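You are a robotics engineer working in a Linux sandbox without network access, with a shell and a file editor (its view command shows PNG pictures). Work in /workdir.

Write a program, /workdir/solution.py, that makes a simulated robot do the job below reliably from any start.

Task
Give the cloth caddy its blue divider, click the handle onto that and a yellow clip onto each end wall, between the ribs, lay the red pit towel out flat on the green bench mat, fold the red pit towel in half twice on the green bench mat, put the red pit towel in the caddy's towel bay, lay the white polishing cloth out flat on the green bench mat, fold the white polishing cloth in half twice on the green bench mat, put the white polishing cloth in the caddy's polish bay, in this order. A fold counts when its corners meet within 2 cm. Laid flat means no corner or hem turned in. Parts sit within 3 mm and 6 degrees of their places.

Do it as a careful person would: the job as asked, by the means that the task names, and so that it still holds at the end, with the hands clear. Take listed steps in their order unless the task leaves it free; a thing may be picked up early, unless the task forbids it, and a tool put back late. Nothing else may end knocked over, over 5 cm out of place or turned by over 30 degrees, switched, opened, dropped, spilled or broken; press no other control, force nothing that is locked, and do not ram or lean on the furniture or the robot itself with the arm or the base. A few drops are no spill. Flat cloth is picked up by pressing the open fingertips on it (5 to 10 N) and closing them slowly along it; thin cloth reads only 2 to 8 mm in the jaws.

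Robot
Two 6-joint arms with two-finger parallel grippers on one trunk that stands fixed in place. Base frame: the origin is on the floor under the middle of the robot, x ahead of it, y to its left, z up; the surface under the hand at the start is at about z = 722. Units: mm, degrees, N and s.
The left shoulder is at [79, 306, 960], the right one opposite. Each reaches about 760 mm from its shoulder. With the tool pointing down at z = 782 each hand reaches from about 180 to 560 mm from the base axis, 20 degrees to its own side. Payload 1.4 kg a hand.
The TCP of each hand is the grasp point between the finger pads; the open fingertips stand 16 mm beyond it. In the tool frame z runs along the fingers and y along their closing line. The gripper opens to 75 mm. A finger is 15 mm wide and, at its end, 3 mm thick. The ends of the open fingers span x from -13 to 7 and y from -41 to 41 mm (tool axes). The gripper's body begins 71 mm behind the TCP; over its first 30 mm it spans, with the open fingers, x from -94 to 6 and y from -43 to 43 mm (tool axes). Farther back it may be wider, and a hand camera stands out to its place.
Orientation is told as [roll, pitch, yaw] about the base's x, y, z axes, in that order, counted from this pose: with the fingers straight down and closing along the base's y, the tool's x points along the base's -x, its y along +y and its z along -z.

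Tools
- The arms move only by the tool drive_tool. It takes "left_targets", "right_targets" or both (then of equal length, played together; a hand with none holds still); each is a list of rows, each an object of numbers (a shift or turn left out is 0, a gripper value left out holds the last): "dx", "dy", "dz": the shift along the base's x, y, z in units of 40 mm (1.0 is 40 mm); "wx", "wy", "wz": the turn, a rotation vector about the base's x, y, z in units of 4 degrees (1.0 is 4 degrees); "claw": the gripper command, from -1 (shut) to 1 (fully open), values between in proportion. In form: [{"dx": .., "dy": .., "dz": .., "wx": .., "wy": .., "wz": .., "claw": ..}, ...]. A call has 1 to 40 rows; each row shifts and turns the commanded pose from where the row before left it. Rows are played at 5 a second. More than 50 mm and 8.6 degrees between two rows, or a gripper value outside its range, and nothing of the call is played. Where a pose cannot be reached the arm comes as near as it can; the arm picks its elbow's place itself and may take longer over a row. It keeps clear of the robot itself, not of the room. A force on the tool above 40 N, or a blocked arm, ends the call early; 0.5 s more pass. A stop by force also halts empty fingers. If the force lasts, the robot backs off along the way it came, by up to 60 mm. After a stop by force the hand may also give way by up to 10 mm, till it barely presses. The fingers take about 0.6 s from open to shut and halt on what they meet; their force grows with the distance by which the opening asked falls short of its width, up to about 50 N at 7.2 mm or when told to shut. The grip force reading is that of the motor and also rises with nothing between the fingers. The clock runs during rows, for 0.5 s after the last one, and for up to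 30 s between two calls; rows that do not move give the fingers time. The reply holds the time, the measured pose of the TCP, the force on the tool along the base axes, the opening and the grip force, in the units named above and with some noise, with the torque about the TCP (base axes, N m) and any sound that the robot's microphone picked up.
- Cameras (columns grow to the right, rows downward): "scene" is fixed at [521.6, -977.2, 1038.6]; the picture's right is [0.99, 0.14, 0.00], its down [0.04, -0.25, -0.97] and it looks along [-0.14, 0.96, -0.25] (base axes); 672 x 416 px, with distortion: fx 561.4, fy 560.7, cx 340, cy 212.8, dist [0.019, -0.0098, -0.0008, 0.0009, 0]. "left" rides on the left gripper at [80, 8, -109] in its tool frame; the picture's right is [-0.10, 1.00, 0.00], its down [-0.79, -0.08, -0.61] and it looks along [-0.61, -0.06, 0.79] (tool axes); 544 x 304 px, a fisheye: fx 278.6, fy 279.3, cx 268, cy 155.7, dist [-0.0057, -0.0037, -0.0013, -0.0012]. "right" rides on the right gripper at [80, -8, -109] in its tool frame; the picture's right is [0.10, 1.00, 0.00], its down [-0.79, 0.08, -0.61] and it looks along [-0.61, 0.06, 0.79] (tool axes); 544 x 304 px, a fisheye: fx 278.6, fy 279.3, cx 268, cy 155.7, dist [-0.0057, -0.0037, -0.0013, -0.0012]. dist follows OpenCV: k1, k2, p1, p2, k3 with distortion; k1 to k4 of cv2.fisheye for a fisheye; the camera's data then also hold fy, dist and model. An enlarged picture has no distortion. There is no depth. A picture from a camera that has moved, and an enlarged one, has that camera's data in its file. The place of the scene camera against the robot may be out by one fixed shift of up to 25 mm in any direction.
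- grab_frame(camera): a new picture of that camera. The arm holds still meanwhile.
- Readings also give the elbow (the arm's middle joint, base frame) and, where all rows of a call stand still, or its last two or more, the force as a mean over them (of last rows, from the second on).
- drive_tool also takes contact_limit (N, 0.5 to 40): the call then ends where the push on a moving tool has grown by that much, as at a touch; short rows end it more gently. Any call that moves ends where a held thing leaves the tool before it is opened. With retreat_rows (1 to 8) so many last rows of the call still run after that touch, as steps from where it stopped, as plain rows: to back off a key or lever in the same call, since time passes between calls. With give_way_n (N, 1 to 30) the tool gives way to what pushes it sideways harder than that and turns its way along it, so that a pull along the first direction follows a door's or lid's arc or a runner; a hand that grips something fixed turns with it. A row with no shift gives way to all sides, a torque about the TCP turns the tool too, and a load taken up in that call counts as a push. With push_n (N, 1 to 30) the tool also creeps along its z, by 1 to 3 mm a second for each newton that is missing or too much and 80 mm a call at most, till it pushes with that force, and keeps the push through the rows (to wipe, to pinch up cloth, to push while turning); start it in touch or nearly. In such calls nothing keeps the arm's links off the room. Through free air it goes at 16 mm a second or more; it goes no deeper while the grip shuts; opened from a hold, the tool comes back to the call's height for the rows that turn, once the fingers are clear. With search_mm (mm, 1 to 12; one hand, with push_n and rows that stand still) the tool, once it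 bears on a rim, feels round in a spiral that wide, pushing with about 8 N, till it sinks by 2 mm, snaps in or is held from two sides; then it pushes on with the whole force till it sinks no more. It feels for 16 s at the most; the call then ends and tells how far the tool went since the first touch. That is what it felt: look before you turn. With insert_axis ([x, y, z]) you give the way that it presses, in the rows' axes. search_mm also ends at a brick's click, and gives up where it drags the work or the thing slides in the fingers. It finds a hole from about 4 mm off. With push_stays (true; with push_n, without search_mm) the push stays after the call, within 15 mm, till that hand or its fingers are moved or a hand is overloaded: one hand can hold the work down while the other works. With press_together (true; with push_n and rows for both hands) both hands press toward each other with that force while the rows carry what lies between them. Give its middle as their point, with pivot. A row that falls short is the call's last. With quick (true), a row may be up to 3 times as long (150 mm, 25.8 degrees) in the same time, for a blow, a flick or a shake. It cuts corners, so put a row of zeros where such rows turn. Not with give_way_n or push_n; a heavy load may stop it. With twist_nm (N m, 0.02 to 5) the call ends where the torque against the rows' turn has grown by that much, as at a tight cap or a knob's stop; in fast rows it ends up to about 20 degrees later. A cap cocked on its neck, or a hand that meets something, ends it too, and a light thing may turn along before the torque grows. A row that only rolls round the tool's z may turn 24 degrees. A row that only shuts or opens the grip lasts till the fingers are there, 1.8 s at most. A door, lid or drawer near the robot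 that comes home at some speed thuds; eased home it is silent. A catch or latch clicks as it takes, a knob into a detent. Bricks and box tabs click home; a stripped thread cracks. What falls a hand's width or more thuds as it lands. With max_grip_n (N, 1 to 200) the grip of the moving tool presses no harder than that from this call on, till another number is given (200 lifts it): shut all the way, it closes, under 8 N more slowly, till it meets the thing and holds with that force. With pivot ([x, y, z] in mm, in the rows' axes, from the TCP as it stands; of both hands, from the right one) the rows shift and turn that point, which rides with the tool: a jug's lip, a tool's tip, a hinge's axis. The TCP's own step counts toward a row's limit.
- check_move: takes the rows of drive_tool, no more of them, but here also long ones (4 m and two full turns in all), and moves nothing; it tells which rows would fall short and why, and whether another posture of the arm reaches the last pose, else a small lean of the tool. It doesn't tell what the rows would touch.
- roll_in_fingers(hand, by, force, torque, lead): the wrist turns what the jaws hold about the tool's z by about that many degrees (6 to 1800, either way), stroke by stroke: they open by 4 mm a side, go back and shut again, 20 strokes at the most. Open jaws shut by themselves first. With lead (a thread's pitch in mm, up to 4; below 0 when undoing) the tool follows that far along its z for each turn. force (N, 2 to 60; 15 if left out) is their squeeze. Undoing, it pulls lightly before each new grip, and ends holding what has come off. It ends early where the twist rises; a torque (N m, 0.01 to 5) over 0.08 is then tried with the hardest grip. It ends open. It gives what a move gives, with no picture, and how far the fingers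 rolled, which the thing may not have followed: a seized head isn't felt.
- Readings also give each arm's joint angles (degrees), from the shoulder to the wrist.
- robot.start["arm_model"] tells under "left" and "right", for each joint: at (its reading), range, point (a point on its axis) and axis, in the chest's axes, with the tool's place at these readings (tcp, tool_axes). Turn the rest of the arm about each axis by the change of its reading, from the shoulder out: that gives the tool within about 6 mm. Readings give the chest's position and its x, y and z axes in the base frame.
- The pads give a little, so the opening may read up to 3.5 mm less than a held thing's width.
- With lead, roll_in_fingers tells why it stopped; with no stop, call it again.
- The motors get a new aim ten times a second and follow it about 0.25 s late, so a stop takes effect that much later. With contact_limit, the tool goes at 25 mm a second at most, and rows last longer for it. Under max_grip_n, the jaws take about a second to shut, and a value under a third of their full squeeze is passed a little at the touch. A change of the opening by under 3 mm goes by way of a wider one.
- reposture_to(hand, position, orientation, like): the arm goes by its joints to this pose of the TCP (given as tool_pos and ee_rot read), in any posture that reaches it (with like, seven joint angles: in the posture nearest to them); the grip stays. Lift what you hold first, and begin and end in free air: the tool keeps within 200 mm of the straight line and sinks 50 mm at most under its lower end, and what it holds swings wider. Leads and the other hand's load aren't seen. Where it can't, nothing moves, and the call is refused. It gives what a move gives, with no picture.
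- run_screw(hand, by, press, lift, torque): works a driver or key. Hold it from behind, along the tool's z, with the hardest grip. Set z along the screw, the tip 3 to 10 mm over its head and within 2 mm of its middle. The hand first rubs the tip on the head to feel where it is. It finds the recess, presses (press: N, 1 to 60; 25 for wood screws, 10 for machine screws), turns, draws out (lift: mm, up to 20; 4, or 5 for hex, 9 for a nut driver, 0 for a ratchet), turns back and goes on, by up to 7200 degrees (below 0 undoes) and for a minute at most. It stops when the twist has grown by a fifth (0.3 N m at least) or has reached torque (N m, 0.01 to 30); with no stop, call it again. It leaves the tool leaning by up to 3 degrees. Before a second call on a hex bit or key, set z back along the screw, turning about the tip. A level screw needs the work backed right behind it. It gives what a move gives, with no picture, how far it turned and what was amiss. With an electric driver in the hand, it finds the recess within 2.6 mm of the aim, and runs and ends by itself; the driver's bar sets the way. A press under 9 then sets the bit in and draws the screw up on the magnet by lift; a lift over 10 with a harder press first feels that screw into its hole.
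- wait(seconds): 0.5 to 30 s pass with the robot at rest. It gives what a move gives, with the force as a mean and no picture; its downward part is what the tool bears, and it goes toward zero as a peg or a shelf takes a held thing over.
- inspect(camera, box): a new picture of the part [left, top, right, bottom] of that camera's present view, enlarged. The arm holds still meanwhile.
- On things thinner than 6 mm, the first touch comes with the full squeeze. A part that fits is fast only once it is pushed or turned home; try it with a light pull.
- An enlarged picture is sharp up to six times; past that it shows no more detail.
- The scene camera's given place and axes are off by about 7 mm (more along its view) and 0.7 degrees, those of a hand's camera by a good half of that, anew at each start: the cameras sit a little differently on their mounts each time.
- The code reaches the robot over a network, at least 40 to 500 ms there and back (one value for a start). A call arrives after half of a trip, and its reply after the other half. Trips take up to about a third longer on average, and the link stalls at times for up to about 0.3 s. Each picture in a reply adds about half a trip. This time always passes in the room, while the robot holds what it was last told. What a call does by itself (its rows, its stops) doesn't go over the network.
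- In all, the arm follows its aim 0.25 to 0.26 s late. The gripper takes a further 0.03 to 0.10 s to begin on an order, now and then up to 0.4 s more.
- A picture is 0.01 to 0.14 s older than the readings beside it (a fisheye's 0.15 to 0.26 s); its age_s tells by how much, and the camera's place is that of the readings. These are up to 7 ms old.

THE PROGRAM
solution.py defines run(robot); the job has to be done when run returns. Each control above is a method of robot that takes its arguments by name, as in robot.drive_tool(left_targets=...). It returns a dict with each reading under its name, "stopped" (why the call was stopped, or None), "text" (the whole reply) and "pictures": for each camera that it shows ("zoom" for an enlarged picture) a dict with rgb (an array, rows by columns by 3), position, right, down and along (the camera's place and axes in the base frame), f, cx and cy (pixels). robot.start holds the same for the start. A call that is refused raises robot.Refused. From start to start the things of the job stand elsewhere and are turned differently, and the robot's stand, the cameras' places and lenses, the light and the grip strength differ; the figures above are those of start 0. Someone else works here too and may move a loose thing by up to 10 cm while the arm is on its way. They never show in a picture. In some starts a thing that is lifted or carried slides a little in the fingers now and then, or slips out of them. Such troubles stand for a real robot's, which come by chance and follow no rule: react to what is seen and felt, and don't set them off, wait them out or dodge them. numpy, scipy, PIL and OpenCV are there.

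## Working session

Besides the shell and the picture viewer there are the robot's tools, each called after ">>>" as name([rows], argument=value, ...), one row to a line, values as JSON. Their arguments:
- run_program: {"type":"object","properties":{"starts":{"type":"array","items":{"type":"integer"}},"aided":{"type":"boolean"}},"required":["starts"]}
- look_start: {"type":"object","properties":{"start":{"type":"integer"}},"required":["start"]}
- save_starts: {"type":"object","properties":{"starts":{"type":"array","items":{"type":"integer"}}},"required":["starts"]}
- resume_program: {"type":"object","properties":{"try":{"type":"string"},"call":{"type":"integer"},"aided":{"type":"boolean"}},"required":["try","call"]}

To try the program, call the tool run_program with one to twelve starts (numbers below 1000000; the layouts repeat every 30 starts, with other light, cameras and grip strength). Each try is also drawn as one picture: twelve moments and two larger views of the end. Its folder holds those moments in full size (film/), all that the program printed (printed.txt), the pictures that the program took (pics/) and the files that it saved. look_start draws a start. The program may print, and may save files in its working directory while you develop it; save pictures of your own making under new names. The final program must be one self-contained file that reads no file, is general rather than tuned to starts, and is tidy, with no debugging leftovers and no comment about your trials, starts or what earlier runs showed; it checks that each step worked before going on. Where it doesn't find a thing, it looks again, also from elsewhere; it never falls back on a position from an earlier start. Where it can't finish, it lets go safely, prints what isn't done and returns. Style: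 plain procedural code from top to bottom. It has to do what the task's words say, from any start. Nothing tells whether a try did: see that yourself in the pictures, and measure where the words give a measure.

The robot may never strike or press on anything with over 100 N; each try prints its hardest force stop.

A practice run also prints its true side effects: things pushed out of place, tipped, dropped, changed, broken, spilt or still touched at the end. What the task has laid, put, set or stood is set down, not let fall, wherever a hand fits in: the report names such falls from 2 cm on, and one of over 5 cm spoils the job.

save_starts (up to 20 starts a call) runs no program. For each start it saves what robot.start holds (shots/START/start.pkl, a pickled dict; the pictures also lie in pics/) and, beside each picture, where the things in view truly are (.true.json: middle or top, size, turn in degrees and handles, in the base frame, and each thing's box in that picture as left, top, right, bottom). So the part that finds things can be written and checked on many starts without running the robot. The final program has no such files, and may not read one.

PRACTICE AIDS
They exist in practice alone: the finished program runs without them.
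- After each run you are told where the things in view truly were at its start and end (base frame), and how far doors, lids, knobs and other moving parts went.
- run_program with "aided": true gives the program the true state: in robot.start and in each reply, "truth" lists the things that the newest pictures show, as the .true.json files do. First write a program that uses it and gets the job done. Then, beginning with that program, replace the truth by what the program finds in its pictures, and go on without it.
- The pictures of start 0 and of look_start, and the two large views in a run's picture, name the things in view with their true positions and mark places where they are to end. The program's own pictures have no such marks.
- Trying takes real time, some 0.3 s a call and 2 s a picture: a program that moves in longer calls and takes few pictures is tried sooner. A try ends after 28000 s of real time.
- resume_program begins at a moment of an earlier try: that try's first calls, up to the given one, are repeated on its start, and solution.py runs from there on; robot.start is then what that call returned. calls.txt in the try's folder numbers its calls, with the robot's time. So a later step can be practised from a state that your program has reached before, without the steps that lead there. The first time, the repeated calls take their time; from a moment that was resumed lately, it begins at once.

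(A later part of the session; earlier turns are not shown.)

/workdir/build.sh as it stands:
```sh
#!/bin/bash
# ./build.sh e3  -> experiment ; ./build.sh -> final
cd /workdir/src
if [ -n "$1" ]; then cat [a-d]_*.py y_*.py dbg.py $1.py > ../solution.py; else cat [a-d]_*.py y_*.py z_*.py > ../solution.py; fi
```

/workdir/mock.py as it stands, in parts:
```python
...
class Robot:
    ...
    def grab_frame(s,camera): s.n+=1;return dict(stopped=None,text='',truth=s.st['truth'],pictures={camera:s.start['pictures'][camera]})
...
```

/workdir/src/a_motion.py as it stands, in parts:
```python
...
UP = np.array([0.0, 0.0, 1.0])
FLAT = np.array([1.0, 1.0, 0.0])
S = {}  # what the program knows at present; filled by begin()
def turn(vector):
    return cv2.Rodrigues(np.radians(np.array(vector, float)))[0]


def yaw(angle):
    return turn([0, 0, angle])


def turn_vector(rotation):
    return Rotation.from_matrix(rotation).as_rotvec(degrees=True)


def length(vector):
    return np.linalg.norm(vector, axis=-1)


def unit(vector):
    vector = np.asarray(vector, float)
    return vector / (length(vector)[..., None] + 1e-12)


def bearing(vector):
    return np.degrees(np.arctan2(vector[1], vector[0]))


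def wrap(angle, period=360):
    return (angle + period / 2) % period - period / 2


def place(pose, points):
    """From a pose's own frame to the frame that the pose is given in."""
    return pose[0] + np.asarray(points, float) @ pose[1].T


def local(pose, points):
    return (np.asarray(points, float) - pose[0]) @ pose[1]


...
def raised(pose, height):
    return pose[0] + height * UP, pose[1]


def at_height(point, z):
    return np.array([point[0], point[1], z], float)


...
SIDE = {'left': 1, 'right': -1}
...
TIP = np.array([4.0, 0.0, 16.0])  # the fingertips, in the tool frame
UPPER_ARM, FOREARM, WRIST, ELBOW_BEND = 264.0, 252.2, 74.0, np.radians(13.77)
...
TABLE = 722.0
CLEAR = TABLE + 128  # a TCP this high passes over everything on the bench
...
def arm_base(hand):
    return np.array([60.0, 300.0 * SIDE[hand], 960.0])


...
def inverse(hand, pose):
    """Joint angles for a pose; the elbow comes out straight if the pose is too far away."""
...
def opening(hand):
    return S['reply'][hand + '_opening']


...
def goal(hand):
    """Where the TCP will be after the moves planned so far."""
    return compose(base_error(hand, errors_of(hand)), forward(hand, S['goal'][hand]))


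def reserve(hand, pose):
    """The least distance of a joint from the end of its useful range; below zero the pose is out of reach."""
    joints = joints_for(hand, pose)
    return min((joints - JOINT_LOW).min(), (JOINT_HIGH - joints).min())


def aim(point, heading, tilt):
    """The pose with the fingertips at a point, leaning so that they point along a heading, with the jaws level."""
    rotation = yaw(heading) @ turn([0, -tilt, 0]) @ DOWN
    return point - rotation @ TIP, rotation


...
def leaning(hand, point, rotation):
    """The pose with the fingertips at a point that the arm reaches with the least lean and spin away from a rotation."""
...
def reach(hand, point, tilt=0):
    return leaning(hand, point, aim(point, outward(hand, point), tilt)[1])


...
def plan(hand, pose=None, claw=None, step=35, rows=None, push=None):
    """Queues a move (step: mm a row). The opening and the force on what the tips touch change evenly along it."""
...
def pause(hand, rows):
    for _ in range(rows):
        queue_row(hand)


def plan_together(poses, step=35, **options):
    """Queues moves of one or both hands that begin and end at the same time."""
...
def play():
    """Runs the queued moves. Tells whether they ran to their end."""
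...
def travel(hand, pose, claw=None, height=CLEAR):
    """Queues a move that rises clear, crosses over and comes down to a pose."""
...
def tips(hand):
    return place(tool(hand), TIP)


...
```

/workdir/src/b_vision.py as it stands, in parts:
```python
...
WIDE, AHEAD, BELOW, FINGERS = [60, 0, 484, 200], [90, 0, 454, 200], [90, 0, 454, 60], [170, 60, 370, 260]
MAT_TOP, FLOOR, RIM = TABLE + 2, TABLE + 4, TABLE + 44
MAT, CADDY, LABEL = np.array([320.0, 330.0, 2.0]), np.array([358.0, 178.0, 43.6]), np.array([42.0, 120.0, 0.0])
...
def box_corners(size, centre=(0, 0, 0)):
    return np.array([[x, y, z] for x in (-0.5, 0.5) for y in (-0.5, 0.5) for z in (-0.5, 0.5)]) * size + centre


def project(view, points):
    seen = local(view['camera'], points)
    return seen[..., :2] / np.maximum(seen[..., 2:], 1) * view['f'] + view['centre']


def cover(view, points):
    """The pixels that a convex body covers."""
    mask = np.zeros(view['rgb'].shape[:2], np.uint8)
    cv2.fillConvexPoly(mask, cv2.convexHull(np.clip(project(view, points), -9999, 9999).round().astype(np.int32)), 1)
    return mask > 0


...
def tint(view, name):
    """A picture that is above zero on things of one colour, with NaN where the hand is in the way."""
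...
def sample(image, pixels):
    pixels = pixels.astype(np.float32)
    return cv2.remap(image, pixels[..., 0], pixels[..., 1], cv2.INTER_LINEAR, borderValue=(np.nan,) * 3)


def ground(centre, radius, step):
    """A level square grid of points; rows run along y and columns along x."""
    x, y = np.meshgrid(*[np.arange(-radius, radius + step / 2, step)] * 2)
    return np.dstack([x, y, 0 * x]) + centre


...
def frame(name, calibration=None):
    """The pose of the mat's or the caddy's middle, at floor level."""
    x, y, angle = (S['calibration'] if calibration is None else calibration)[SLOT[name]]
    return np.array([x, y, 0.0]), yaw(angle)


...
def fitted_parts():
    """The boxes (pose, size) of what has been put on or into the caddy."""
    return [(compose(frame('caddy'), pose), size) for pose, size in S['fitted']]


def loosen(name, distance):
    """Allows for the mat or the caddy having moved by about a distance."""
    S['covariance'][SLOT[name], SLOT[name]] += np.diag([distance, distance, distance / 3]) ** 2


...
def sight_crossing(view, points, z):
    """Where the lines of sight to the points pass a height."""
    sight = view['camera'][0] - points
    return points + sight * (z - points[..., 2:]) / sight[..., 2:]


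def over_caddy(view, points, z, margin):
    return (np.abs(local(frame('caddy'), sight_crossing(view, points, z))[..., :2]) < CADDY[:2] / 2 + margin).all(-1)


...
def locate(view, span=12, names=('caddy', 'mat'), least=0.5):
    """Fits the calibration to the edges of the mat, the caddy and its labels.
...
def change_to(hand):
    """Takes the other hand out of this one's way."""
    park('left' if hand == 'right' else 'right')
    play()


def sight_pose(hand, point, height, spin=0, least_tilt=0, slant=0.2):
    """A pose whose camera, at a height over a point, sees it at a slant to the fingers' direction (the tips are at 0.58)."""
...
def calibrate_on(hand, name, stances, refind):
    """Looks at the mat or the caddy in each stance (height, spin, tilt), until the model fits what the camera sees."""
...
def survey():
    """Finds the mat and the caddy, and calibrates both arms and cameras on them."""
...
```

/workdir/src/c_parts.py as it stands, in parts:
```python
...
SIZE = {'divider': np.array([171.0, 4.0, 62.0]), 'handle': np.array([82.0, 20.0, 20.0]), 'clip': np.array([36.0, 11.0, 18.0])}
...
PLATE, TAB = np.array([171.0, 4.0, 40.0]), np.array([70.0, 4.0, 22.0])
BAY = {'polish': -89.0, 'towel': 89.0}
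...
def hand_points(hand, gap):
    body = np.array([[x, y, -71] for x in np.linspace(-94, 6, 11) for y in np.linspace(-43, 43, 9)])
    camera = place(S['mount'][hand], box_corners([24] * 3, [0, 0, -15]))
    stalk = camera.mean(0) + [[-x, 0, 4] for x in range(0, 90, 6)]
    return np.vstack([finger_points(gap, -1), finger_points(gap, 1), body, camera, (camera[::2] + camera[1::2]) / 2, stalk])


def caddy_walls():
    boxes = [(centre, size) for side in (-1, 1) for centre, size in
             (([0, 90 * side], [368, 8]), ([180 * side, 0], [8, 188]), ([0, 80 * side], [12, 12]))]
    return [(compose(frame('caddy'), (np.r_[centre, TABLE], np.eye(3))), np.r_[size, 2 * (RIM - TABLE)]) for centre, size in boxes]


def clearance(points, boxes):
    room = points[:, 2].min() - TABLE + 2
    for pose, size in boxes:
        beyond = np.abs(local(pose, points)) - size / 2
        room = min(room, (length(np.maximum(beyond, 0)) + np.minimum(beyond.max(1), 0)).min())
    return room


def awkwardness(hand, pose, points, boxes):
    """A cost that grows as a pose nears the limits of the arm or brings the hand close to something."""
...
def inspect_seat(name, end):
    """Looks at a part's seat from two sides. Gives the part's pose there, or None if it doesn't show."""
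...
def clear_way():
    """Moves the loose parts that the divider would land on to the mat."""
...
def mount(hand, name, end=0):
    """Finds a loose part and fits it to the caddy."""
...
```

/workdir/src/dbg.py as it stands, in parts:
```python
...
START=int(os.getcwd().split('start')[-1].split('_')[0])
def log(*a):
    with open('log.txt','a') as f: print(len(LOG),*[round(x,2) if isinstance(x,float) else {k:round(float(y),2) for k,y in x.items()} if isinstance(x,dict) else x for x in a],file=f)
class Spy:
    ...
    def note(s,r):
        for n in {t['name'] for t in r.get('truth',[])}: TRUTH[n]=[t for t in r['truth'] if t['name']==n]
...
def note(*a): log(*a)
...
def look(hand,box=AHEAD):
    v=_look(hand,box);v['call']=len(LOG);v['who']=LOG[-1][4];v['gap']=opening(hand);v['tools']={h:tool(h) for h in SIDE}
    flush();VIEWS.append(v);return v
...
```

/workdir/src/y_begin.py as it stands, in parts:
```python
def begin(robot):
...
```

View /workdir/v/a.png

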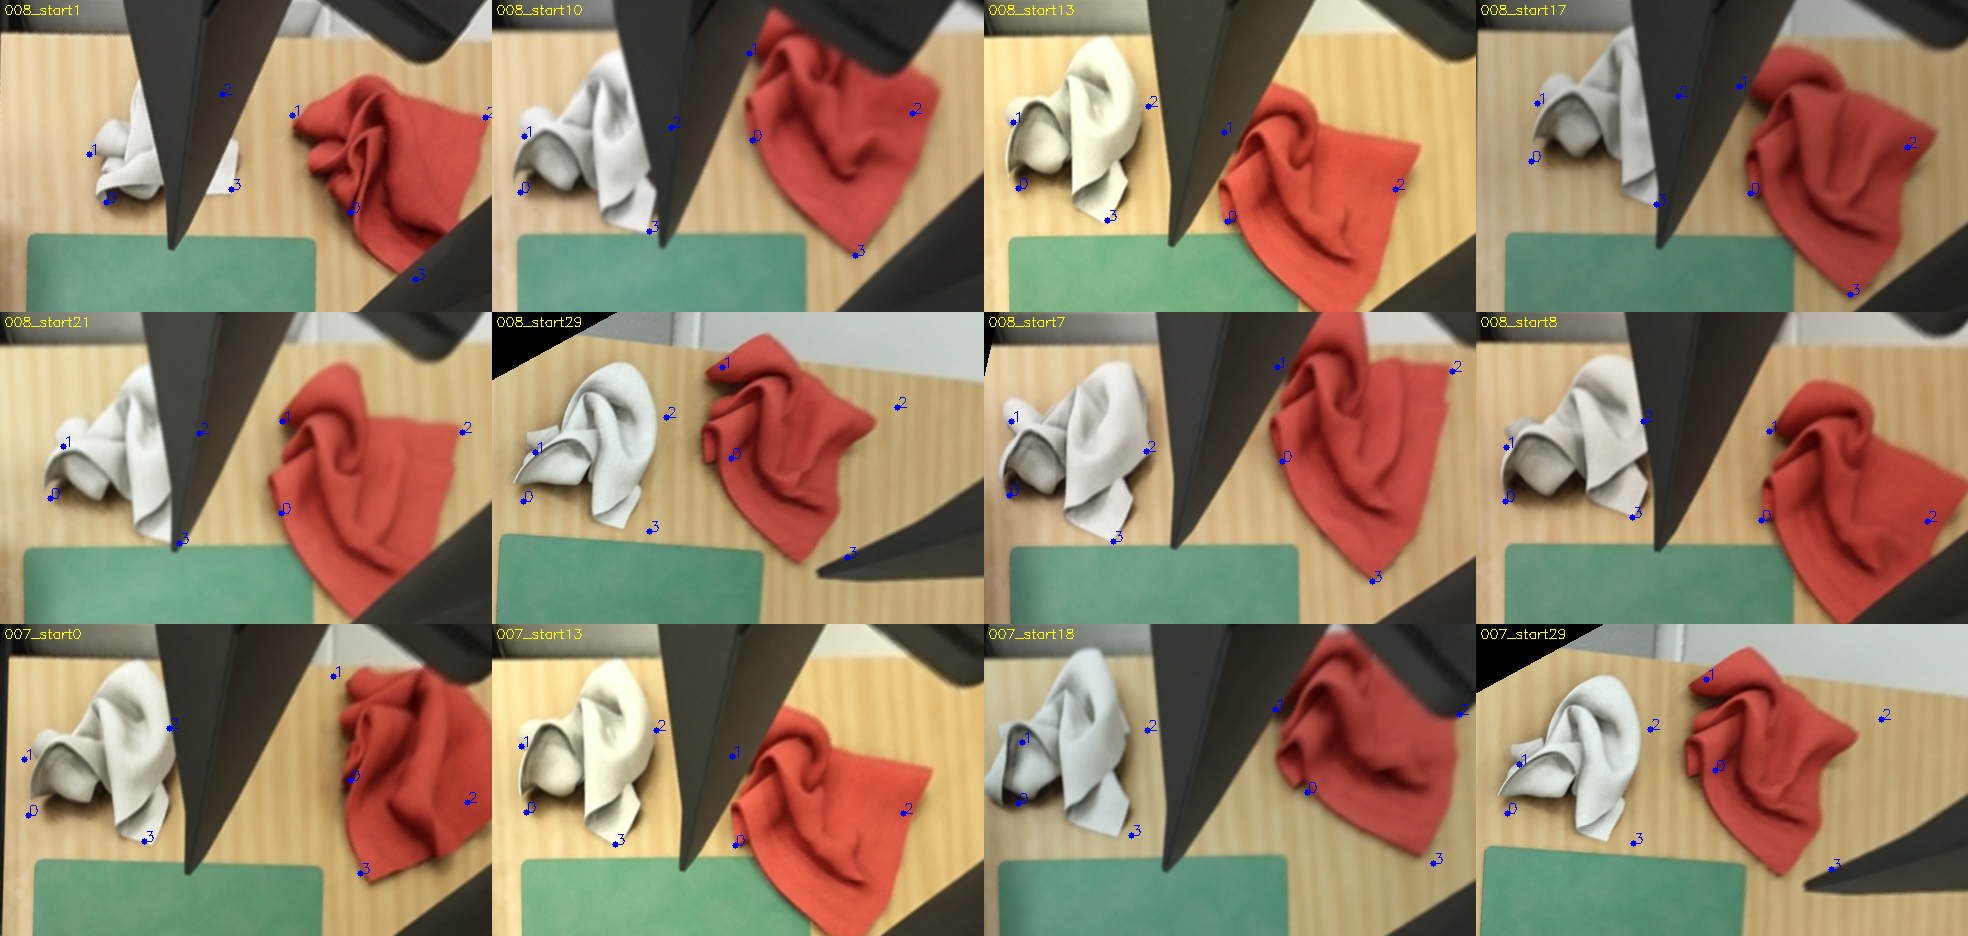

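```bash
cd /workdir; cat > src/d_cloth.py <<'E'
# ---------------------------------------------------------------- seeing cloth

CELL = 1.5  # the size of a pixel in a cloth's map
EAST, NORTH = np.array([1.0, 0.0, 0.0]), np.array([0.0, 1.0, 0.0])
V = dict(gap=40, force=9, fold='drape', fold2='drape', roll=50, iron=3, first='hem')


def on_mat(x, y, height=0.0):
    return place(frame('mat'), [x, y, MAT_TOP + height])


def cloth_evidence(view, cloth, grid):
    """Above zero where the line of sight to a point of a grid meets the cloth."""
    evidence = sample(tint(view, cloth['colour']), project(view, grid))
    behind = sight_crossing(view, grid, TABLE)
    evidence[local(frame('mat'), behind)[..., 0] < -MAT[0] / 2 - 28] = -1
    evidence[over_caddy(view, grid, RIM, 9) | over_caddy(view, grid, TABLE, 7)] = -1
    if cloth['colour'] == 'white':
        evidence[sample(np.float32(cover(view, place(S['holder'][0], box_corners(S['holder'][1])))), project(view, grid)) > 0] = -1
    return evidence


def map_cloth(view, cloth, centre):
    """The cloth as a view shows it from above: its outline, its area and each point's depth inside it. None if it isn't there."""
    grid = ground(at_height(centre, MAT_TOP + 2), 330, CELL)
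    evidence = cloth_evidence(view, cloth, grid)
    wood = np.uint8((sample(tint(view, 'wood'), project(view, grid)) > 0) | (sample(tint(view, 'green'), project(view, grid)) > 0))
    wood = cv2.morphologyEx(wood, cv2.MORPH_OPEN, np.ones((7, 7)))
    if not wood.any():
        return None
    bench = cv2.fillConvexPoly(np.zeros_like(wood), cv2.convexHull(cv2.findNonZero(wood)), 1)
    mask = cv2.morphologyEx(np.uint8(evidence > 0) * bench, cv2.MORPH_OPEN, cv2.getStructuringElement(cv2.MORPH_CROSS, (3, 3)))
    contours = cv2.findContours(cv2.morphologyEx(mask, cv2.MORPH_CLOSE, np.ones((5, 5))), cv2.RETR_EXTERNAL, cv2.CHAIN_APPROX_NONE)[0]
    contour = max(contours, key=cv2.contourArea, default=None)
    if contour is None or cv2.contourArea(contour) * CELL ** 2 < 0.1 * cloth['side'] ** 2:
        return None
    mask = cv2.drawContours(np.zeros_like(mask), [contour], 0, 1, -1)
    outline = grid[contour[::-1, 0, 1], contour[::-1, 0, 0]]
    outline = (np.roll(outline, 1, 0) + 2 * outline + np.roll(outline, -1, 0)) / 4
    run = np.r_[0, np.cumsum(length(np.diff(outline, axis=0)))]
    outline = np.column_stack([np.interp(np.arange(run[-1]), run, axis) for axis in outline.T])
    unseen = cv2.dilate(np.uint8(np.isnan(evidence)), np.ones((5, 5)))
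    return {'grid': grid, 'depth': cv2.distanceTransform(mask, cv2.DIST_L2, 5) * CELL, 'outline': outline, 'view': view,
            'middle': grid[mask > 0].mean(0), 'open': mask.sum() * (CELL / cloth['side']) ** 2, 'whole': (unseen & mask).sum() < 12}


def depth_at(shape, points):
    cells = np.clip(((points - shape['grid'][0, 0])[..., :2] / CELL).round().astype(int), 0, len(shape['grid']) - 1)
    return shape['depth'][cells[..., 1], cells[..., 0]]


def see_cloth(cloth, near=None):
    """Maps the cloth from above with the right camera, searching the bench for it if need be."""
    plan_together({'left': reach('left', at_height(goal('left')[0], max(goal('left')[0][2] - 16, CLEAR)))})
    travel('left', reach('left', np.array([300.0, 120.0, 900.0])))
    for centre in [on_mat(0, 0) if near is None else near, on_mat(70, -250), on_mat(0, 0), on_mat(230, -120), on_mat(-60, -280)]:
        shape = None
        for height in (380, 420, 460):
            travel('right', sight_pose('right', centre, height, slant=0.04), 75)
            view = look('right', BELOW)
            loosen('mat', 0.5)
            locate(view, 7, ('mat',), 0.4)
            shape = map_cloth(view, cloth, centre)
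            if not shape or shape['whole'] and length((shape['middle'] - centre) * FLAT) < 110:
                break
            centre = at_height(shape['middle'], MAT_TOP)
        if shape:
            note_shape(cloth, shape)
            return shape
    raise RuntimeError(f"the {cloth['name']} was not found")


def bends(outline, reach):
    """By how much the outline turns at each point, judged over a length to either side."""
    before, after = outline - np.roll(outline, reach, 0), np.roll(outline, -reach, 0) - outline
    return wrap(bearing(after.T) - bearing(before.T))


def cloth_tips(shape):
    """The outline's points, each with how much it looks like one of the cloth's own corners, from 0 to 1."""
    outline = shape['outline']
    near, far = bends(outline, 8), bends(outline, 26)
    strength, found = near + far, []
    for index in np.argsort(-strength):
        if strength[index] < 65 or len(found) == 8:
            break
        if all(abs(wrap(index - tip['index'], len(outline))) > 24 for tip in found):
            likeness = np.exp(-((far[index] - 88) / 28) ** 2 - (min(near[index] - 72, 0) / 30) ** 2)
            found.append({'index': index, 'point': outline[index], 'likeness': likeness,
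                          'inward': unit(outline[index - 26] + outline[(index + 26) % len(outline)] - 2 * outline[index])})
    return found


def four_sides(shape):
    """The corners of the four-sided figure that best follows the outline, and how far the outline strays from it.

    The corners run: far left, near left, near right, far right."""
    outline = shape['outline']
    corners = np.c_[cv2.boxPoints(cv2.minAreaRect(np.float32(outline[:, :2]))), [MAT_TOP] * 4]
    corners = corners[np.argsort(bearing((corners - corners.mean(0)).T))]
    corners = max((np.roll(corners, shift, 0) for shift in range(4)), key=lambda order: unit(order[0] - order[1])[0])
    for _ in range(3):
        ways = np.roll(corners, -1, 0) - corners
        across = np.cross(unit(ways)[:, None], outline - corners[:, None])[..., 2]
        along = ((outline - corners[:, None]) * ways[:, None]).sum(2) / length(ways)[:, None] ** 2
        lines = []
        for side in range(4):
            points = outline[(np.abs(across).argmin(0) == side) & (np.abs(along[side] - 0.5) < 0.42), :2]
            if len(points) < 10:
                return corners, np.inf
            dx, dy, x, y = cv2.fitLine(np.float32(points), cv2.DIST_HUBER, 0, 0.01, 0.01)[:, 0]
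            lines.append([dy, -dx, dx * y - dy * x])
        crossings = np.cross(np.roll(lines, 1, 0), lines).astype(float)
        if np.abs(crossings[:, 2]).min() < 0.5:
            return corners, np.inf
        corners = np.c_[crossings[:, :2] / crossings[:, 2:], [MAT_TOP] * 4]
    blunt = length((outline - corners[:, None]) * FLAT).min(1).max()
    return corners, max(np.abs(across).min(0).max(), 0.7 * blunt)


def sides_of(corners):
    return length(np.roll(corners, -1, 0) - corners)


# ---------------------------------------------------------------- holding cloth

def arm_balls(hand, pose):
    """Balls (x, y, z, radius) that fill the hand and the forearm."""
    balls = np.array([[0, 0, 2, 22], [-18, 0, -38, 38], [-44, 0, -92, 58], [-44, 0, -166, 52], [89, 0, -121, 25], [45, 0, -117, 16]], float)
    balls[:, :3] = place(pose, balls[:, :3])
    swing, shoulder, elbow = np.radians(inverse(hand, pose)[:3])
    out = np.array([np.cos(swing), np.sin(swing), 0])
    start = arm_base(hand) + 20 * out + UPPER_ARM * (out * np.sin(shoulder) + UP * np.cos(shoulder))
    way = out * np.sin(shoulder + elbow - ELBOW_BEND) + UP * np.cos(shoulder + elbow - ELBOW_BEND)
    return np.vstack([balls] + [np.r_[start + share * FOREARM * way, 42] for share in (0.25, 0.5, 0.75, 1)])


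def arms_apart(left, right):
    return (length(left[:, None, :3] - right[:, :3]) - left[:, 3:] - right[:, 3]).min()


def obstacles():
    return caddy_walls() + fitted_parts() + [S['holder']]


def touches(hand, point, heading, gap):
    """The ways to set the open fingertips down at a point with the jaws across a heading, each with its cost."""
    shape, boxes, found = hand_points(hand, gap), obstacles(), []
    shape = shape[shape[:, 2] < 5]
    for way in (heading, heading + 180):
        for tilt in (0, 10, 18, 25, 31, 36, 41, 45, 49, 52):
            pose = aim(point, way, tilt)
            if reserve(hand, pose) > -3:
                cost = tilt / 20 + awkwardness(hand, pose, shape, boxes) / 3
                if cost < 8:
                    found.append({'hand': hand, 'point': point, 'pose': pose, 'gap': gap, 'cost': cost, 'inward': np.zeros(3)})
    return found


def pinch_point(shape, target, heading, gap, margin):
    """The point nearest to a target at which both open fingertips stand on the cloth, or None."""
    points = ground(at_height(target, MAT_TOP), 57, CELL).reshape(-1, 3)
    across = yaw(heading)[:, 1] * (gap / 2 + 1.5)
    points = points[np.minimum(depth_at(shape, points + across), depth_at(shape, points - across)) >= margin]
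    return points[length(points - target).argmin()] if len(points) else None


def tip_pinches(hand, shape, tip, gap, margin=8):
    """The ways for a hand to pinch up a tip of the cloth, the cheapest first."""
    found = []
    for heading in range(0, 180, 12):
        point = pinch_point(shape, tip['point'], heading, gap, margin)
        for pinch in [] if point is None else touches(hand, point, heading, gap):
            across = pinch['pose'][1][:, 1]
            found.append(dict(pinch, tip=tip, cost=pinch['cost'] + length(point - tip['point']) / 15,
                              inward=across * np.clip(2 * across @ tip['inward'], -1, 1)))
    return sorted(found, key=lambda pinch: pinch['cost'])


def best_pair(lefts, rights):
    """The cheapest pinch for each hand such that the arms stay apart, and their cost."""
    best = np.inf, None
    for pinch in lefts[:25] + rights[:50]:
        pinch.setdefault('balls', arm_balls(pinch['hand'], pinch['pose']))
    for left in lefts[:25]:
        for right in rights[:50]:
            cost = left['cost'] + right['cost']
            if cost < best[0]:
                cost += max(0, 35 - arms_apart(left['balls'], right['balls'])) ** 2 / 60
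                best = min(best, (cost, [left, right]), key=lambda pair: pair[0])
    return best


def shifted(pose, shift):
    return pose[0] + shift, pose[1]


def has_cloth(hand):
    return 0.7 < opening(hand) < 40


def pinch_up(pinches):
    """Presses the open fingertips on the cloth, closes them along it and lifts a little. Tells whether every hand has cloth."""
    for pinch in pinches[::-1]:
        travel(pinch['hand'], raised(pinch['pose'], 22), pinch['gap'])
        if len(pinches) == 2 and pinch['hand'] == 'right':
            pause('left', max(0, len(S['queue']['right']) - 12))
    plan_together({pinch['hand']: raised(pinch['pose'], 6) for pinch in pinches}, step=7)
    play()
    todo = [dict(pinch, pose=shifted(pinch['pose'], 0.6 * (pinch['point'] - tips(pinch['hand'])).clip(-6, 6) * FLAT)) for pinch in pinches]
    for extra in (0, 1):
        for pinch in todo:
            hand, gap = pinch['hand'], min(75, pinch['gap'] + 12 * extra)
            pose = shifted(pinch['pose'], 10 * extra * pinch['inward'])
            if extra:
                plan(hand, raised(pose, 14), gap, rows=3)
            plan(hand, pose, step=5)
            plan(hand, rows=3, push=-(V['force'] + 3 * extra) * UP)
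            plan(hand, shifted(pose, pinch['inward'] * gap / 2), 0, rows=7)
            pause(hand, 2)
        play()
        note_pinch('shut', todo)
        for pinch in todo:
            plan(pinch['hand'], rows=2, push=np.zeros(3))
            plan(pinch['hand'], raised(goal(pinch['hand']), 16), rows=2)
        play()
        note_pinch('lifted', todo)
        todo = [pinch for pinch in todo if not has_cloth(pinch['hand'])]
        if not todo:
            return True
    drop_cloth([pinch['hand'] for pinch in pinches])
    return False


def drop_cloth(hands, gap=30, away=np.zeros(3)):
    """Opens hands that hold cloth close over the bench, and lifts them away."""
    for hand in hands:
        plan(hand, claw=gap, rows=2)
        pause(hand, 1)
        plan(hand, shifted(goal(hand), away + 25 * UP), step=14)
    carry_cloth({hand: (place(goal(hand), TIP) + 50 * UP, goal(hand)[1]) for hand in hands})
    play()


def carry_cloth(ends, step=35):
    """Queues straight moves of the fingertips to points; each hand takes up the given rotation as nearly as it can."""
    starts = {hand: (place(goal(hand), TIP), goal(hand)[1]) for hand in ends}
    swings = {hand: turn_vector(leaning(hand, *ends[hand])[1] @ starts[hand][1].T) for hand in ends}
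    count = int(max(max(length(ends[hand][0] - starts[hand][0]) / step, length(swings[hand]) / 6) for hand in ends)) + 1
    for share in np.arange(1, count + 1) / count:
        plan_together({hand: leaning(hand, start[0] + share * (ends[hand][0] - start[0]), turn(share * swings[hand]) @ start[1])
                       for hand, start in starts.items()}, step=48)


def upright(rotation):
    """The rotation with its lean taken out."""
    return turn(unit(np.cross(rotation[:, 2], -UP)) * np.degrees(np.arccos(np.clip(-rotation[2, 2], -1, 1)))) @ rotation


def lay(ends, way, drop, drag=35, turned=None):
    """Queues laying cloth that hangs by a drop along a way, so that the fingertips end as given (point, rotation)."""
    for back, height, share, step in ((drop + drag + 12, drop + 18, 0, 35), (drop + drag + 12, drop + 14, 0, 2), (drop + drag - 50, drop - 22, 0, 22),
                                      (drag + 25, 42, 0.8, 26), (0, 0, 1, 18)):
        carry_cloth({hand: (at_height(point - way * back, max(MAT_TOP + height, point[2])), turn(share * np.array((turned or {}).get(hand, [0, 0, 0]))) @ rotation)
                     for hand, (point, rotation) in ends.items()}, step)


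def smooth_out(pinches):
    """Undoes pinches that have been brought just over their places: the fingers open along the cloth and stroke it flat."""
    for pinch in pinches:
        hand, pose = pinch['hand'], pinch['pose']
        plan(hand, shifted(pose, pinch['inward'] * pinch['gap'] / 2), rows=3)
        plan(hand, rows=1, push=-V['iron'] * UP)
        plan(hand, pose, pinch['gap'], rows=5)
        plan(hand, shifted(pose, -5 * pinch['inward']), pinch['gap'] + 10, rows=2)
        pause(hand, 1)
        plan(hand, raised(goal(hand), 4), rows=1, push=np.zeros(3))
        plan(hand, raised(goal(hand), 40), rows=2)
    play()


def moved_pinch(pinch, motion):
    """The pinch that stands on the cloth as a given one does, once the cloth has made a motion; None if out of reach."""
    point, across = place(motion, pinch['point']), motion[1] @ pinch['pose'][1][:, 1]
    found = [dict(touch, cost=touch['cost'] + abs(off) / 8, inward=yaw(off) @ motion[1] @ pinch['inward'])
             for off in range(-60, 61, 12) for touch in touches(pinch['hand'], point, bearing(across) - 90 + off, pinch['gap'])
             if touch['pose'][1][:, 1] @ across > 0]
    return min(found, key=lambda touch: touch['cost'], default=None)


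# ---------------------------------------------------------------- laying cloth out flat

def hang_length(cloth):
    """How far the cloth hangs below the right hand's fingertips, as the left camera sees it against the bench."""
    top = place(goal('right'), TIP)
    travel('left', reach('left', at_height(top, 900) - 190 * unit((top - arm_base('left')) * FLAT), 45), 75)
    view = look('left', AHEAD)
    across = unit(np.cross(top - view['camera'][0], UP))
    grid = top + np.arange(-110, 111, 2.0)[:, None] * across - np.arange(120, 356, 2.0)[:, None, None] * UP
    rows = np.nonzero((cloth_evidence(view, cloth, grid) > 0).sum(1) > 3)[0]
    note_hang(cloth, top, 120 + 2 * rows.max() if len(rows) else 0)
    return 120.0 + 2 * rows.max() if len(rows) else cloth['side']


def drag_out(cloth, shape, attempt):
    """Lifts the cloth by one place with the right hand and trails it out across the mat. Its corners hang lowest and land first."""
    tips_seen = cloth_tips(shape)
    if attempt == 0 and V['first'] == 'hem':
        near = shape['outline'][length(shape['outline'] - on_mat(-330, -230)).argsort()[:90]].mean(0)
        tips_seen = [{'point': near, 'inward': unit(shape['middle'] - near), 'likeness': 2}] + tips_seen
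    options = [(pinch['cost'] - 6 * tip['likeness'] - length(tip['point'] - shape['middle']) / 50, pinch)
               for tip in tips_seen for pinch in tip_pinches('right', shape, tip, V['gap'] + 6, 9)[:1]]
    if not options:
        raise RuntimeError(f"the {cloth['name']} lies out of reach")
    pinch = min(options, key=lambda option: option[0])[1]
    if not pinch_up([pinch]):
        return
    way = frame('mat')[1] @ yaw(-15)[:, 0]
    rotation = yaw(wrap(bearing(way) - bearing(shape['middle'] - pinch['point']), 180)) @ upright(pinch['pose'][1])
    carry_cloth({'right': (at_height((pinch['point'] + shape['middle']) / 2, MAT_TOP + 250), upright(pinch['pose'][1]))})
    carry_cloth({'right': (on_mat(-20, 0, 365), rotation)})
    pause('right', 3)
    drop = hang_length(cloth)
    lay({'right': (on_mat(-120, 45, 30) + way * drop, rotation)}, way, drop)
    drop_cloth(['right'], 40, 15 * way)


def choose_corners(cloth, shape):
    """The pinches on two tips that are likeliest to be the ends of one hem, and how sure that is."""
    tips_seen = cloth_tips(shape)
    note_tips(cloth, tips_seen)
    ways = {hand: [tip_pinches(hand, shape, tip, V['gap']) for tip in tips_seen] for hand in SIDE}
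    best = -np.inf, None, 0
    for left, lefts in zip(tips_seen, ways['left']):
        for right, rights in zip(tips_seen, ways['right']):
            line = left['point'] - right['point']
            if length(line) < 95 or abs(wrap(bearing(line) - 105)) > 100:
                continue
            cost, pinches = best_pair(lefts, rights)
            share = length(line) / cloth['side']
            sure = left['likeness'] * right['likeness'] * np.exp(-((share - 0.97) / 0.15) ** 2)
            merit = left['likeness'] + right['likeness'] + 1.5 * sure + 2 * min(share, 2 - share) - cost / 12 + note_pair(left, right)
            if cost < 22 and merit > best[0]:
                best = merit, pinches, sure
    return best


def stretch(cloth, middle, rotations, width, widest):
    """Draws the hands apart until the cloth between them is taut. Gives their distance then."""
    across = frame('mat')[1][:, 1]
    for _ in range(9):
        width = min(width + 28, widest)
        carry_cloth({hand: (middle + SIDE[hand] * across * width / 2, rotations[hand]) for hand in SIDE}, 9)
        play()
        apart = length(tips('left') - tips('right'))
        note('stretch', width, apart, opening('left'), opening('right'))
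        if apart < width - 11 or width == widest:
            break
    return apart


def spread(cloth, shape, pinches, sure):
    """Lifts the cloth by two tips, stretches it between the hands and lays it down on the mat."""
    if not pinch_up(pinches):
        return
    left, right = (pinch['tip']['point'] for pinch in pinches)
    ahead, across = frame('mat')[1][:, 0], frame('mat')[1][:, 1]
    swing = yaw(bearing(across) - bearing(left - right))
    rotations = {pinch['hand']: swing @ upright(pinch['pose'][1]) for pinch in pinches}
    width, inset = length(tips('left') - tips('right')), length(left - right) - length(tips('left') - tips('right'))
    toward = np.clip(shape['middle'] - (left + right) / 2, -50, 50) * FLAT
    carry_cloth({pinch['hand']: (place(goal(pinch['hand']), TIP) + toward + 140 * UP, upright(pinch['pose'][1])) for pinch in pinches})
    middle = on_mat(-30, 8, 310)
    carry_cloth({hand: (middle + SIDE[hand] * across * (width - 8) / 2, rotations[hand]) for hand in SIDE})
    width = stretch(cloth, middle, rotations, width - 8, cloth['side'] + 25) - 3
    body = (pinches[0]['tip']['inward'] + pinches[1]['tip']['inward']) @ swing.T @ ahead
    is_hem = abs(width + inset - cloth['side']) < 22 and all(has_cloth(hand) for hand in SIDE)
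    way = -ahead if is_hem and body > 0 else ahead
    note('spread', width, inset, 'body', body, 'hem', is_hem, 'sure', sure)
    note_cloth(cloth, 'hanging')
    hem = on_mat(0, 8) + way * cloth['side'] / 2 - 10 * ahead
    placed = [moved_pinch(pinch, (hem + SIDE[pinch['hand']] * across * (width + inset + 3) / 2 - swing @ at_height(pinch['tip']['point'], MAT_TOP), swing))
              for pinch in pinches]
    if is_hem and all(placed):
        ends = {pinch['hand']: (pinch['point'] + pinch['inward'] * pinch['gap'] / 2 + 12 * UP, upright(pinch['pose'][1])) for pinch in placed}
        lay(ends, way, cloth['side'] - 30, turned={pinch['hand']: turn_vector(pinch['pose'][1] @ upright(pinch['pose'][1]).T) for pinch in placed})
        smooth_out(placed)
    else:
        lay({hand: (on_mat(0, 8, 35) + way * 95 + SIDE[hand] * across * min(width, 250) / 2, rotations[hand]) for hand in SIDE}, way, cloth['side'] - 30, 25)
        drop_cloth(list(SIDE), 36, 12 * way)


def lies_flat(cloth, shape):
    corners, stray = four_sides(shape)
    on_the_mat = (np.abs(local(frame('mat'), corners)[:, :2]) < MAT[:2] / 2 + 4).all()
    return stray < 9 and (np.abs(sides_of(corners) / cloth['side'] - 1) < 0.055).all() and on_the_mat


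def lay_flat(cloth):
    """Works on the cloth until it lies open and flat on the mat. Gives its map."""
    for attempt in range(V.get('tries', 12)):
        shape = see_cloth(cloth, on_mat(70, -250) if attempt == 0 else None)
        if lies_flat(cloth, shape):
            return shape
        merit, pinches, sure = choose_corners(cloth, shape)
        note('choice', attempt, merit, sure, S['reply']['time_s'])
        if merit > 1.2:
            spread(cloth, shape, pinches, sure)
        else:
            drag_out(cloth, shape, attempt)
    raise RuntimeError(f"the {cloth['name']} would not lie flat")


# ---------------------------------------------------------------- folding and stowing

def line_pinches(hand, point, line, gap, slack=24):
    """The ways to pinch up a ridge along a line, the cheapest first."""
    found = [dict(touch, cost=touch['cost'] + (off / 12) ** 2) for off in range(-slack, slack + 1, 6) for touch in touches(hand, point, bearing(line) + off, gap)]
    return sorted(found, key=lambda pinch: pinch['cost'])


def rolled_over(hand, point, rotation, way, most):
    """The turn, as large as there is room for, that makes a hand at a point lie back along the way it came."""
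    shape = hand_points(hand, 24)
    for angle in np.arange(most, -1, -5.0):
        swing = unit(np.cross(UP, way)) * angle
        if clearance(place(leaning(hand, point, turn(swing) @ rotation), shape[shape[:, 2] < 5]), obstacles()) > 7:
            return swing
    return np.zeros(3)


def fold_by_ridge(cloth, pinches, swing, end, way):
    """Pinches up the fold's line, lifts it till the halves hang together and lays them down with the fold at an end point."""
    if not pinch_up(pinches):
        return
    middle, drop = np.mean([pinch['point'] for pinch in pinches], 0), cloth['side'] / 2 - 15
    carry_cloth({pinch['hand']: (pinch['point'] + (drop + 22) * UP, pinch['pose'][1]) for pinch in pinches}, 20)
    play()
    note_cloth(cloth, 'draped')
    ends = {pinch['hand']: (end + swing @ (pinch['point'] - middle) + 13 * UP, swing @ upright(pinch['pose'][1])) for pinch in pinches}
    lay(ends, way, drop, 20, {hand: rolled_over(hand, *ends[hand], way, V['roll']) for hand in ends})
    drop_cloth(list(ends), 24, 25 * way)


def fold_by_hem(cloth, pinches, start, way):
    """Pinches up a hem and carries it over the fold's line, which passes through a point."""
    if not pinch_up(pinches):
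        return
    held = {pinch['hand']: (pinch['point'] + pinch['inward'] * pinch['gap'] / 2, upright(pinch['pose'][1])) for pinch in pinches}
    radii = {hand: (start - held[hand][0]) @ way for hand in held}
    swings = {hand: rolled_over(hand, held[hand][0] + 2 * radii[hand] * way + 13 * UP, held[hand][1], way, 60) for hand in held}
    for angle in np.radians([30, 60, 90, 120, 150, 180]):
        carry_cloth({hand: (point + radii[hand] * (1 - np.cos(angle)) * way + (13 + 0.75 * radii[hand] * np.sin(angle)) * UP,
                            turn(swings[hand] * min(1, angle / 2.6)) @ rotation) for hand, (point, rotation) in held.items()}, 20)
    drop_cloth(list(held), 24, 40 * way)


def first_fold(cloth, shape):
    corners, _ = four_sides(shape)
    left, right = (corners[0] + corners[1]) / 2, (corners[2] + corners[3]) / 2
    line = unit(left - right)
    if V['fold'] == 'drape':
        _, pinches = best_pair(line_pinches('left', left - 16 * line, line, V['gap']), line_pinches('right', right + 16 * line, line, V['gap']))
        if not pinches:
            raise RuntimeError('no fold pinch')
        fold_by_ridge(cloth, pinches, yaw(bearing(frame('mat')[1][:, 1]) - bearing(line)), on_mat(-70, 5), -frame('mat')[1][:, 0])
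    else:
        way = np.cross(UP, line)
        ways = [sorted([dict(pinch, cost=pinch['cost'] + 6 * abs(pinch['pose'][1][:, 1] @ (way if V['fold'] == 'along' else line))) for pinch in
                        tip_pinches(hand, shape, {'point': corner, 'inward': unit(corners.mean(0) - corner)}, V['gap'] - 6, 6)], key=lambda pinch: pinch['cost'])
                for hand, corner in (('left', corners[0]), ('right', corners[3]))]
        _, pinches = best_pair(*ways)
        if not pinches:
            raise RuntimeError('no fold pinch')
        fold_by_hem(cloth, pinches, corners.mean(0), way)


def second_fold(cloth, shape):
    corners, _ = four_sides(shape)
    way = unit(corners[0] + corners[1] - corners[2] - corners[3])
    line = np.cross(way, UP)
    if V['fold2'] == 'drape':
        pinches = line_pinches('right', corners.mean(0) - V.get('bias', 0) * line, line, V['gap'] + 15, 0)[:1]
        fold_by_ridge(cloth, pinches, np.eye(3), on_mat(-20, 50), way)
    else:
        pinches = line_pinches('right', (corners[2] + corners[3]) / 2 + way * (V['gap'] / 2 - 6), line, V['gap'], 0)[:1]
        fold_by_hem(cloth, [dict(pinches[0], inward=way)], corners.mean(0), way)
    return way


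def stow(cloth, shape, way):
    """Pinches the folded cloth by its last fold, which faces along a way, and lays it into its bay."""
    corners, _ = four_sides(shape)
    middles = (corners + np.roll(corners, -1, 0)) / 2
    index = np.argmax(middles @ way)
    way = unit(middles[index] - middles[index - 2])
    drop, bay = length(middles[index] - middles[index - 2]) - 28, place(frame('caddy'), [BAY[cloth['bay']], 0, FLOOR + 22])
    options = []
    for hand in SIDE:
        body = hand_points(hand, 36)
        for pinch in line_pinches(hand, middles[index] - V.get('stow', 20) * way, np.cross(way, UP), 56, 12)[:6]:
            for onward in frame('caddy')[1][:, :2].T:
                for sign in (-1, 1):
                    rotation = yaw(bearing(sign * onward) - bearing(way)) @ upright(pinch['pose'][1])
                    end = bay + sign * onward * (drop - 28) / 2
                    pose = leaning(hand, end, rotation)
                    off = turn_vector(pose[1] @ rotation.T)
                    cost = pinch['cost'] + awkwardness(hand, pose, body, obstacles()) / 3 + abs(off[2]) / 3 + abs(off @ onward) / 6 + length(off) / 20
                    options.append((cost, pinch, end, rotation, sign * onward))
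    cost, pinch, end, rotation, onward = min(options, key=lambda option: option[0])
    hand = pinch['hand']
    note('stow', hand, cost, onward)
    change_to(hand)
    if not pinch_up([dict(pinch, inward=-0.5 * way)]):
        return
    carry_cloth({hand: (corners.mean(0) + (drop + 10) * UP, pinch['pose'][1])}, 20)
    carry_cloth({hand: (corners.mean(0) + (drop + 105) * UP, pinch['pose'][1])})
    carry_cloth({hand: (at_height(bay - onward * 45, MAT_TOP + drop + 105), rotation)}, 28)
    pause(hand, 3)
    play()
    note_cloth(cloth, 'over bay')
    carry_cloth({hand: (at_height(bay - onward * 52, FLOOR + drop + 4), rotation)}, 16)
    carry_cloth({hand: (at_height(bay - onward * 12, FLOOR + drop - 18), rotation)}, 14)
    carry_cloth({hand: (end, turn(rolled_over(hand, end, rotation, onward, 40)) @ rotation)}, 14)
    drop_cloth([hand], 34)


E
cat >> src/dbg.py <<'E'
def offset(): return frame('caddy')[0]-np.array(TRUTH['cloth caddy'][0]['centre'])*FLAT
def own(cloth): return np.array(TRUTH[cloth['name']][0]['own_corners'])+offset()
def note_cloth(cloth,what):
    S['robot'].grab_frame(camera='scene');log_cloth(cloth,what)
def log_cloth(cloth,what):
    t=TRUTH[cloth['name']][0];c=own(cloth)
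    log(what,'open',t['lies_open'],'top',t['top_z'],'own',(c-on_mat(0,0)).round().astype(int).tolist(),'d',[int(length(c[i]-c[j])) for i,j in((0,1),(1,2),(2,3),(3,0),(0,2),(1,3))])
def note_shape(cloth,shape):
    c,s=four_sides(shape);shape['view']['cloth']=dict(cloth,own=own(cloth),outline=shape['outline'],truth=TRUTH[cloth['name']][0]);shape['view']['pinches']=S['pinched']=[]
    log('SHAPE',shape['open'],shape['whole'],'stray',float(s),sides_of(c));log_cloth(cloth,'  true')
def note_pinch(what,ps):
    if what=='shut': S['pinched']+=[(p['point'],p['pose'],p['gap']) for p in ps]
    for p in ps: log(what,p['hand'],'open',opening(p['hand']),*(['tilt',round(np.degrees(np.arccos(-p['pose'][1][2,2]))),'off',tips(p['hand'])-p['point']-p['inward']*p['gap']/2,'F',S['reply'][p['hand']+'_wrist_force']] if what=='shut' else []))
def note_hang(cloth,top,d): log('hang',int(d),'true',(top[2]-own(cloth)[:,2]).round())
def note_tips(cloth,ts):
    c=own(cloth)
    for t in ts:
        d=length((c-t['point'])*FLAT);t['id']=int(d.argmin()) if d.min()<20 else -1
    log('tips',[(t['id'],round(float(t['likeness']),2)) for t in ts])
def note_pair(a,b):
    return V.get('oracle',0)*((a['id']>=0)+(b['id']>=0)+2*(min(a['id'],b['id'])>=0 and (a['id']-b['id'])%2)-1)
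E
cat > src/e5.py <<'E'
LIMIT=1700
RED=dict(name='red pit towel',colour='red',side=260.,bay='towel');WHITE=dict(name='white polishing cloth',colour='white',side=250.,bay='polish')
PLAN={2:(RED,dict(oracle=1)),3:(RED,dict(oracle=1,gap=32,fold='across',fold2='hem')),25:(RED,dict(oracle=1,iron=1,roll=0,bias=15)),18:(RED,dict(first='tip',fold='along',oracle=1,force=7)),
      6:(WHITE,dict(oracle=1)),4:(WHITE,dict(oracle=1,gap=32,fold2='hem',first='tip')),24:(WHITE,dict(oracle=1,first='tip',iron=5,bias=15,stow=34)),5:(WHITE,dict(fold='along',force=7))}
def assemble():
    clear_way();change_to('right');calibrate_on('right', 'caddy', [(190, -20, 40)], False)
    for h,n,e in(('right','divider',0),('left','handle',0),('left','clip',-1),('left','clip',1)):
        log('=====',n,e,S['reply']['time_s']);mount(h,n,e)
    for n,e in(('handle',0),('clip',-1),('clip',1)): inspect_seat(n,e)
def main(robot):
    begin(robot);survey()
    if START not in PLAN: return assemble()
    cloth,v=PLAN[START];V.update(v,tries=6)
    S['holder']=((on_mat(190,75),np.eye(3)),np.array([50.,180,130]))
    S['fitted']=[((np.array([0,0,746.]),yaw(90)),PLATE),((np.array([0,0,777.]),yaw(90)),TAB),((np.array([0,0,788.]),yaw(90)),SIZE['handle'])]
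    try: shape=lay_flat(cloth)
    except RuntimeError as e:
        log(e);shape=see_cloth(cloth)
        if shape['open']<.85: return
    log('===== fold',S['reply']['time_s'])
    for i in range(2):
        first_fold(cloth,shape);shape=see_cloth(cloth)
        if shape['open']<.75: break
    note_cloth(cloth,'fold1')
    way=second_fold(cloth,shape);shape=see_cloth(cloth);note_cloth(cloth,'fold2')
    stow(cloth,shape,way);change_to('left')
    travel('left',sight_pose('left',place(frame('caddy'),[BAY[cloth['bay']],0,FLOOR]),260),75);look('left');note_cloth(cloth,'stowed')
E
./build.sh e5 && timeout 560 python3 mock.py 2 3 25 18 6 4 24 5 && tail -62 /tmp/mock_start2/log.txt | grep -v "locate\|true" | cut -c1-150
```

```text
2 calls 102 sim s 224 lowest 724 cpu 9.0 [('survey>calibrate_on>look>look', (22, 'left', [-29.0, 47.0, 45.0, 87.0, 90.0, 23.0])), ('lay_flat>spread>pinch_up', (40, 'left', [-53.0, 81.0, 30.0, 75.0, 88.0, 101.0]))]
3 calls 96 sim s 220 lowest 724 cpu 9.6 []
25 calls 99 sim s 216 lowest 724 cpu 8.7 []
18 calls 101 sim s 221 lowest 724 cpu 8.7 [('second_fold>fold_by_ridge>drop_cloth', (84, 'right', [45.0, 72.0, 52.0, 87.0, 124.0, 60.0]))]
6 calls 121 sim s 260 lowest 724 cpu 13.9 []
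During handling of the above exception, another exception occurred:

Traceback (most recent call last):
  File "/workdir/solution.py", line 1784, in run
    try: main(Spy(robot))
  File "/workdir/solution.py", line 1825, in main
    log(e);shape=see_cloth(cloth)
  File "/workdir/solution.py", line 1263, in see_cloth
4 calls 100 sim s 225 lowest 724 cpu 9.5 []
24 calls 120 sim s 259 lowest 724 cpu 13.2 [('lay_flat>drag_out>drop_cloth', (35, 'right', [12.0, 78.0, 28.0, 53.0, 90.0, -101.0]))]
During handling of the above exception, another exception occurred:

Traceback (most recent call last):
  File "/workdir/solution.py", line 1784, in run
    try: main(Spy(robot))
  File "/workdir/solution.py", line 1825, in main
    log(e);shape=see_cloth(cloth)
  File "/workdir/solution.py", line 1263, in see_cloth
5 calls 117 sim s 250 lowest 724 cpu 14.5 []
During handling of the above exception, another exception occurred:

Traceback (most recent call last):
  File "/workdir/solution.py", line 1784, in run
    try: main(Spy(robot))
  File "/workdir/solution.py", line 1825, in main
    log(e);shape=see_cloth(cloth)
  File "/workdir/solution.py", line 1263, in see_cloth
38 SHAPE 0.3 True stray 18.57 [109.9 200.4  69.7 242.9]
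38 tips [(0, 0.06), (1, 0.26), (2, 0.95), (3, 0.97)]
38 choice 1 6.06 0.24 77.2
40 shut left open 3 tilt 0 off [-7.6 19.0 -0.3] F [-0.3, 0.7, 0.8]
40 shut right open 3 tilt 0 off [13.9 14.4 -1.0] F [0.4, -0.3, 0.5]
41 lifted left open 3
41 lifted right open 3
42 stretch 209.03 208.63 3 3
43 stretch 237.03 238.02 3 3
44 stretch 265.03 265.63 3 3
45 stretch 285.0 284.69 3 3
45 spread 281.69 55.6 body -1.2 hem False sure 0.24
46 hanging open 0.5 top 769.0 own [[-130, 60, 3], [-50, 130, 3], [110, -60, 3], [60, -110, 3]] d [106, 248, 70, 254, 268, 264]
53 SHAPE 0.98 True stray 24.74 [260.0 260.0 257.5 257.5]
53 tips [(3, 0.99), (2, 0.99), (0, 0.96), (-1, 0.02), (1, 0.01)]
53 choice 2 8.02 0.95 113.4
55 shut left open 3 tilt 0 off [-4.0 19.7 -0.6] F [-0.3, 0.7, 0.8]
55 shut right open 3 tilt 0 off [  4.9 -21.9  -0.0] F [0.4, -0.3, 0.5]
56 lifted left open 3
56 lifted right open 3
57 stretch 180.17 179.69 3 3
58 stretch 208.17 207.84 3 3
59 stretch 236.17 236.49 3 3
60 stretch 264.17 263.6 3 3
61 stretch 285.0 285.4 3 3
61 spread 282.4 96.0 body 1.45 hem False sure 0.95
62 hanging open 0.9 top 769.0 own [[-130, 130, 3], [130, 80, 3], [130, -130, 3], [-130, -130, 3]] d [264, 210, 260, 260, 367, 334]
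69 SHAPE 1.0 True stray 1.71 [257.3 258.0 259.9 258.0]
69 ===== fold 145.8
71 shut left open 3 tilt 25 off [-1.2 -1.8  0.1] F [-0.3, 0.7, 0.8]
71 shut right open 3 tilt 0 off [ 0.1 -2.2  0.1] F [0.4, -0.3, 0.5]
72 lifted left open 3
72 lifted right open 3
74 draped open 1 top 769.0 own [[-130, 130, 3], [130, 130, 3], [130, -130, 3], [-130, -130, 3]] d [260, 260, 260, 260, 367, 367]
79 SHAPE 0.5 True stray 1.72 [129.0 258.0 129.0 258.0]
80 fold1 open 0.5 top 769.0 own [[-130, 130, 3], [0, 130, 3], [0, -130, 3], [-130, -130, 3]] d [130, 260, 130, 260, 290, 290]
82 shut right open 3 tilt 0 off [-0.1  0.3 -0.1] F [0.4, -0.3, 0.5]
83 lifted right open 3
85 draped open 0.5 top 769.0 own [[-130, 130, 3], [0, 130, 3], [0, -130, 3], [-130, -130, 3]] d [130, 260, 130, 260, 290, 290]
90 SHAPE 0.25 True stray 0.97 [129.0 129.0 129.0 129.0]
91 fold2 open 0.25 top 769.0 own [[-129, 0, 3], [1, 0, 3], [1, -130, 3], [-129, -130, 3]] d [130, 130, 130, 130, 183, 183]
91 stow left 2.94 [-1.0 -0.0 -0.0]
94 shut left open 3 tilt 49 off [ 0.9 13.6  0.7] F [-0.3, 0.7, 0.8]
95 lifted left open 3
97 over bay open 0.25 top 769.0 own [[-129, 0, 3], [1, 0, 3], [1, -130, 3], [-129, -130, 3]] d [130, 130, 130, 130, 183, 183]
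102 stowed open 0.25 top 769.0 own [[50, 333, 3], [180, 333, 3], [180, 203, 3], [50, 203, 3]] d [129, 130, 129, 130, 183, 183]
102 END sim 223.2 real 8.95 cpu 9.48/workdir/solution.py:121: RuntimeWarning: invalid value encountered in arccos
  bend = np.arccos(min(1, (radius ** 2 + height ** 2 - UPPER_ARM ** 2 - FOREARM ** 2) / (2 * UPPER_ARM * FOREARM)))
```

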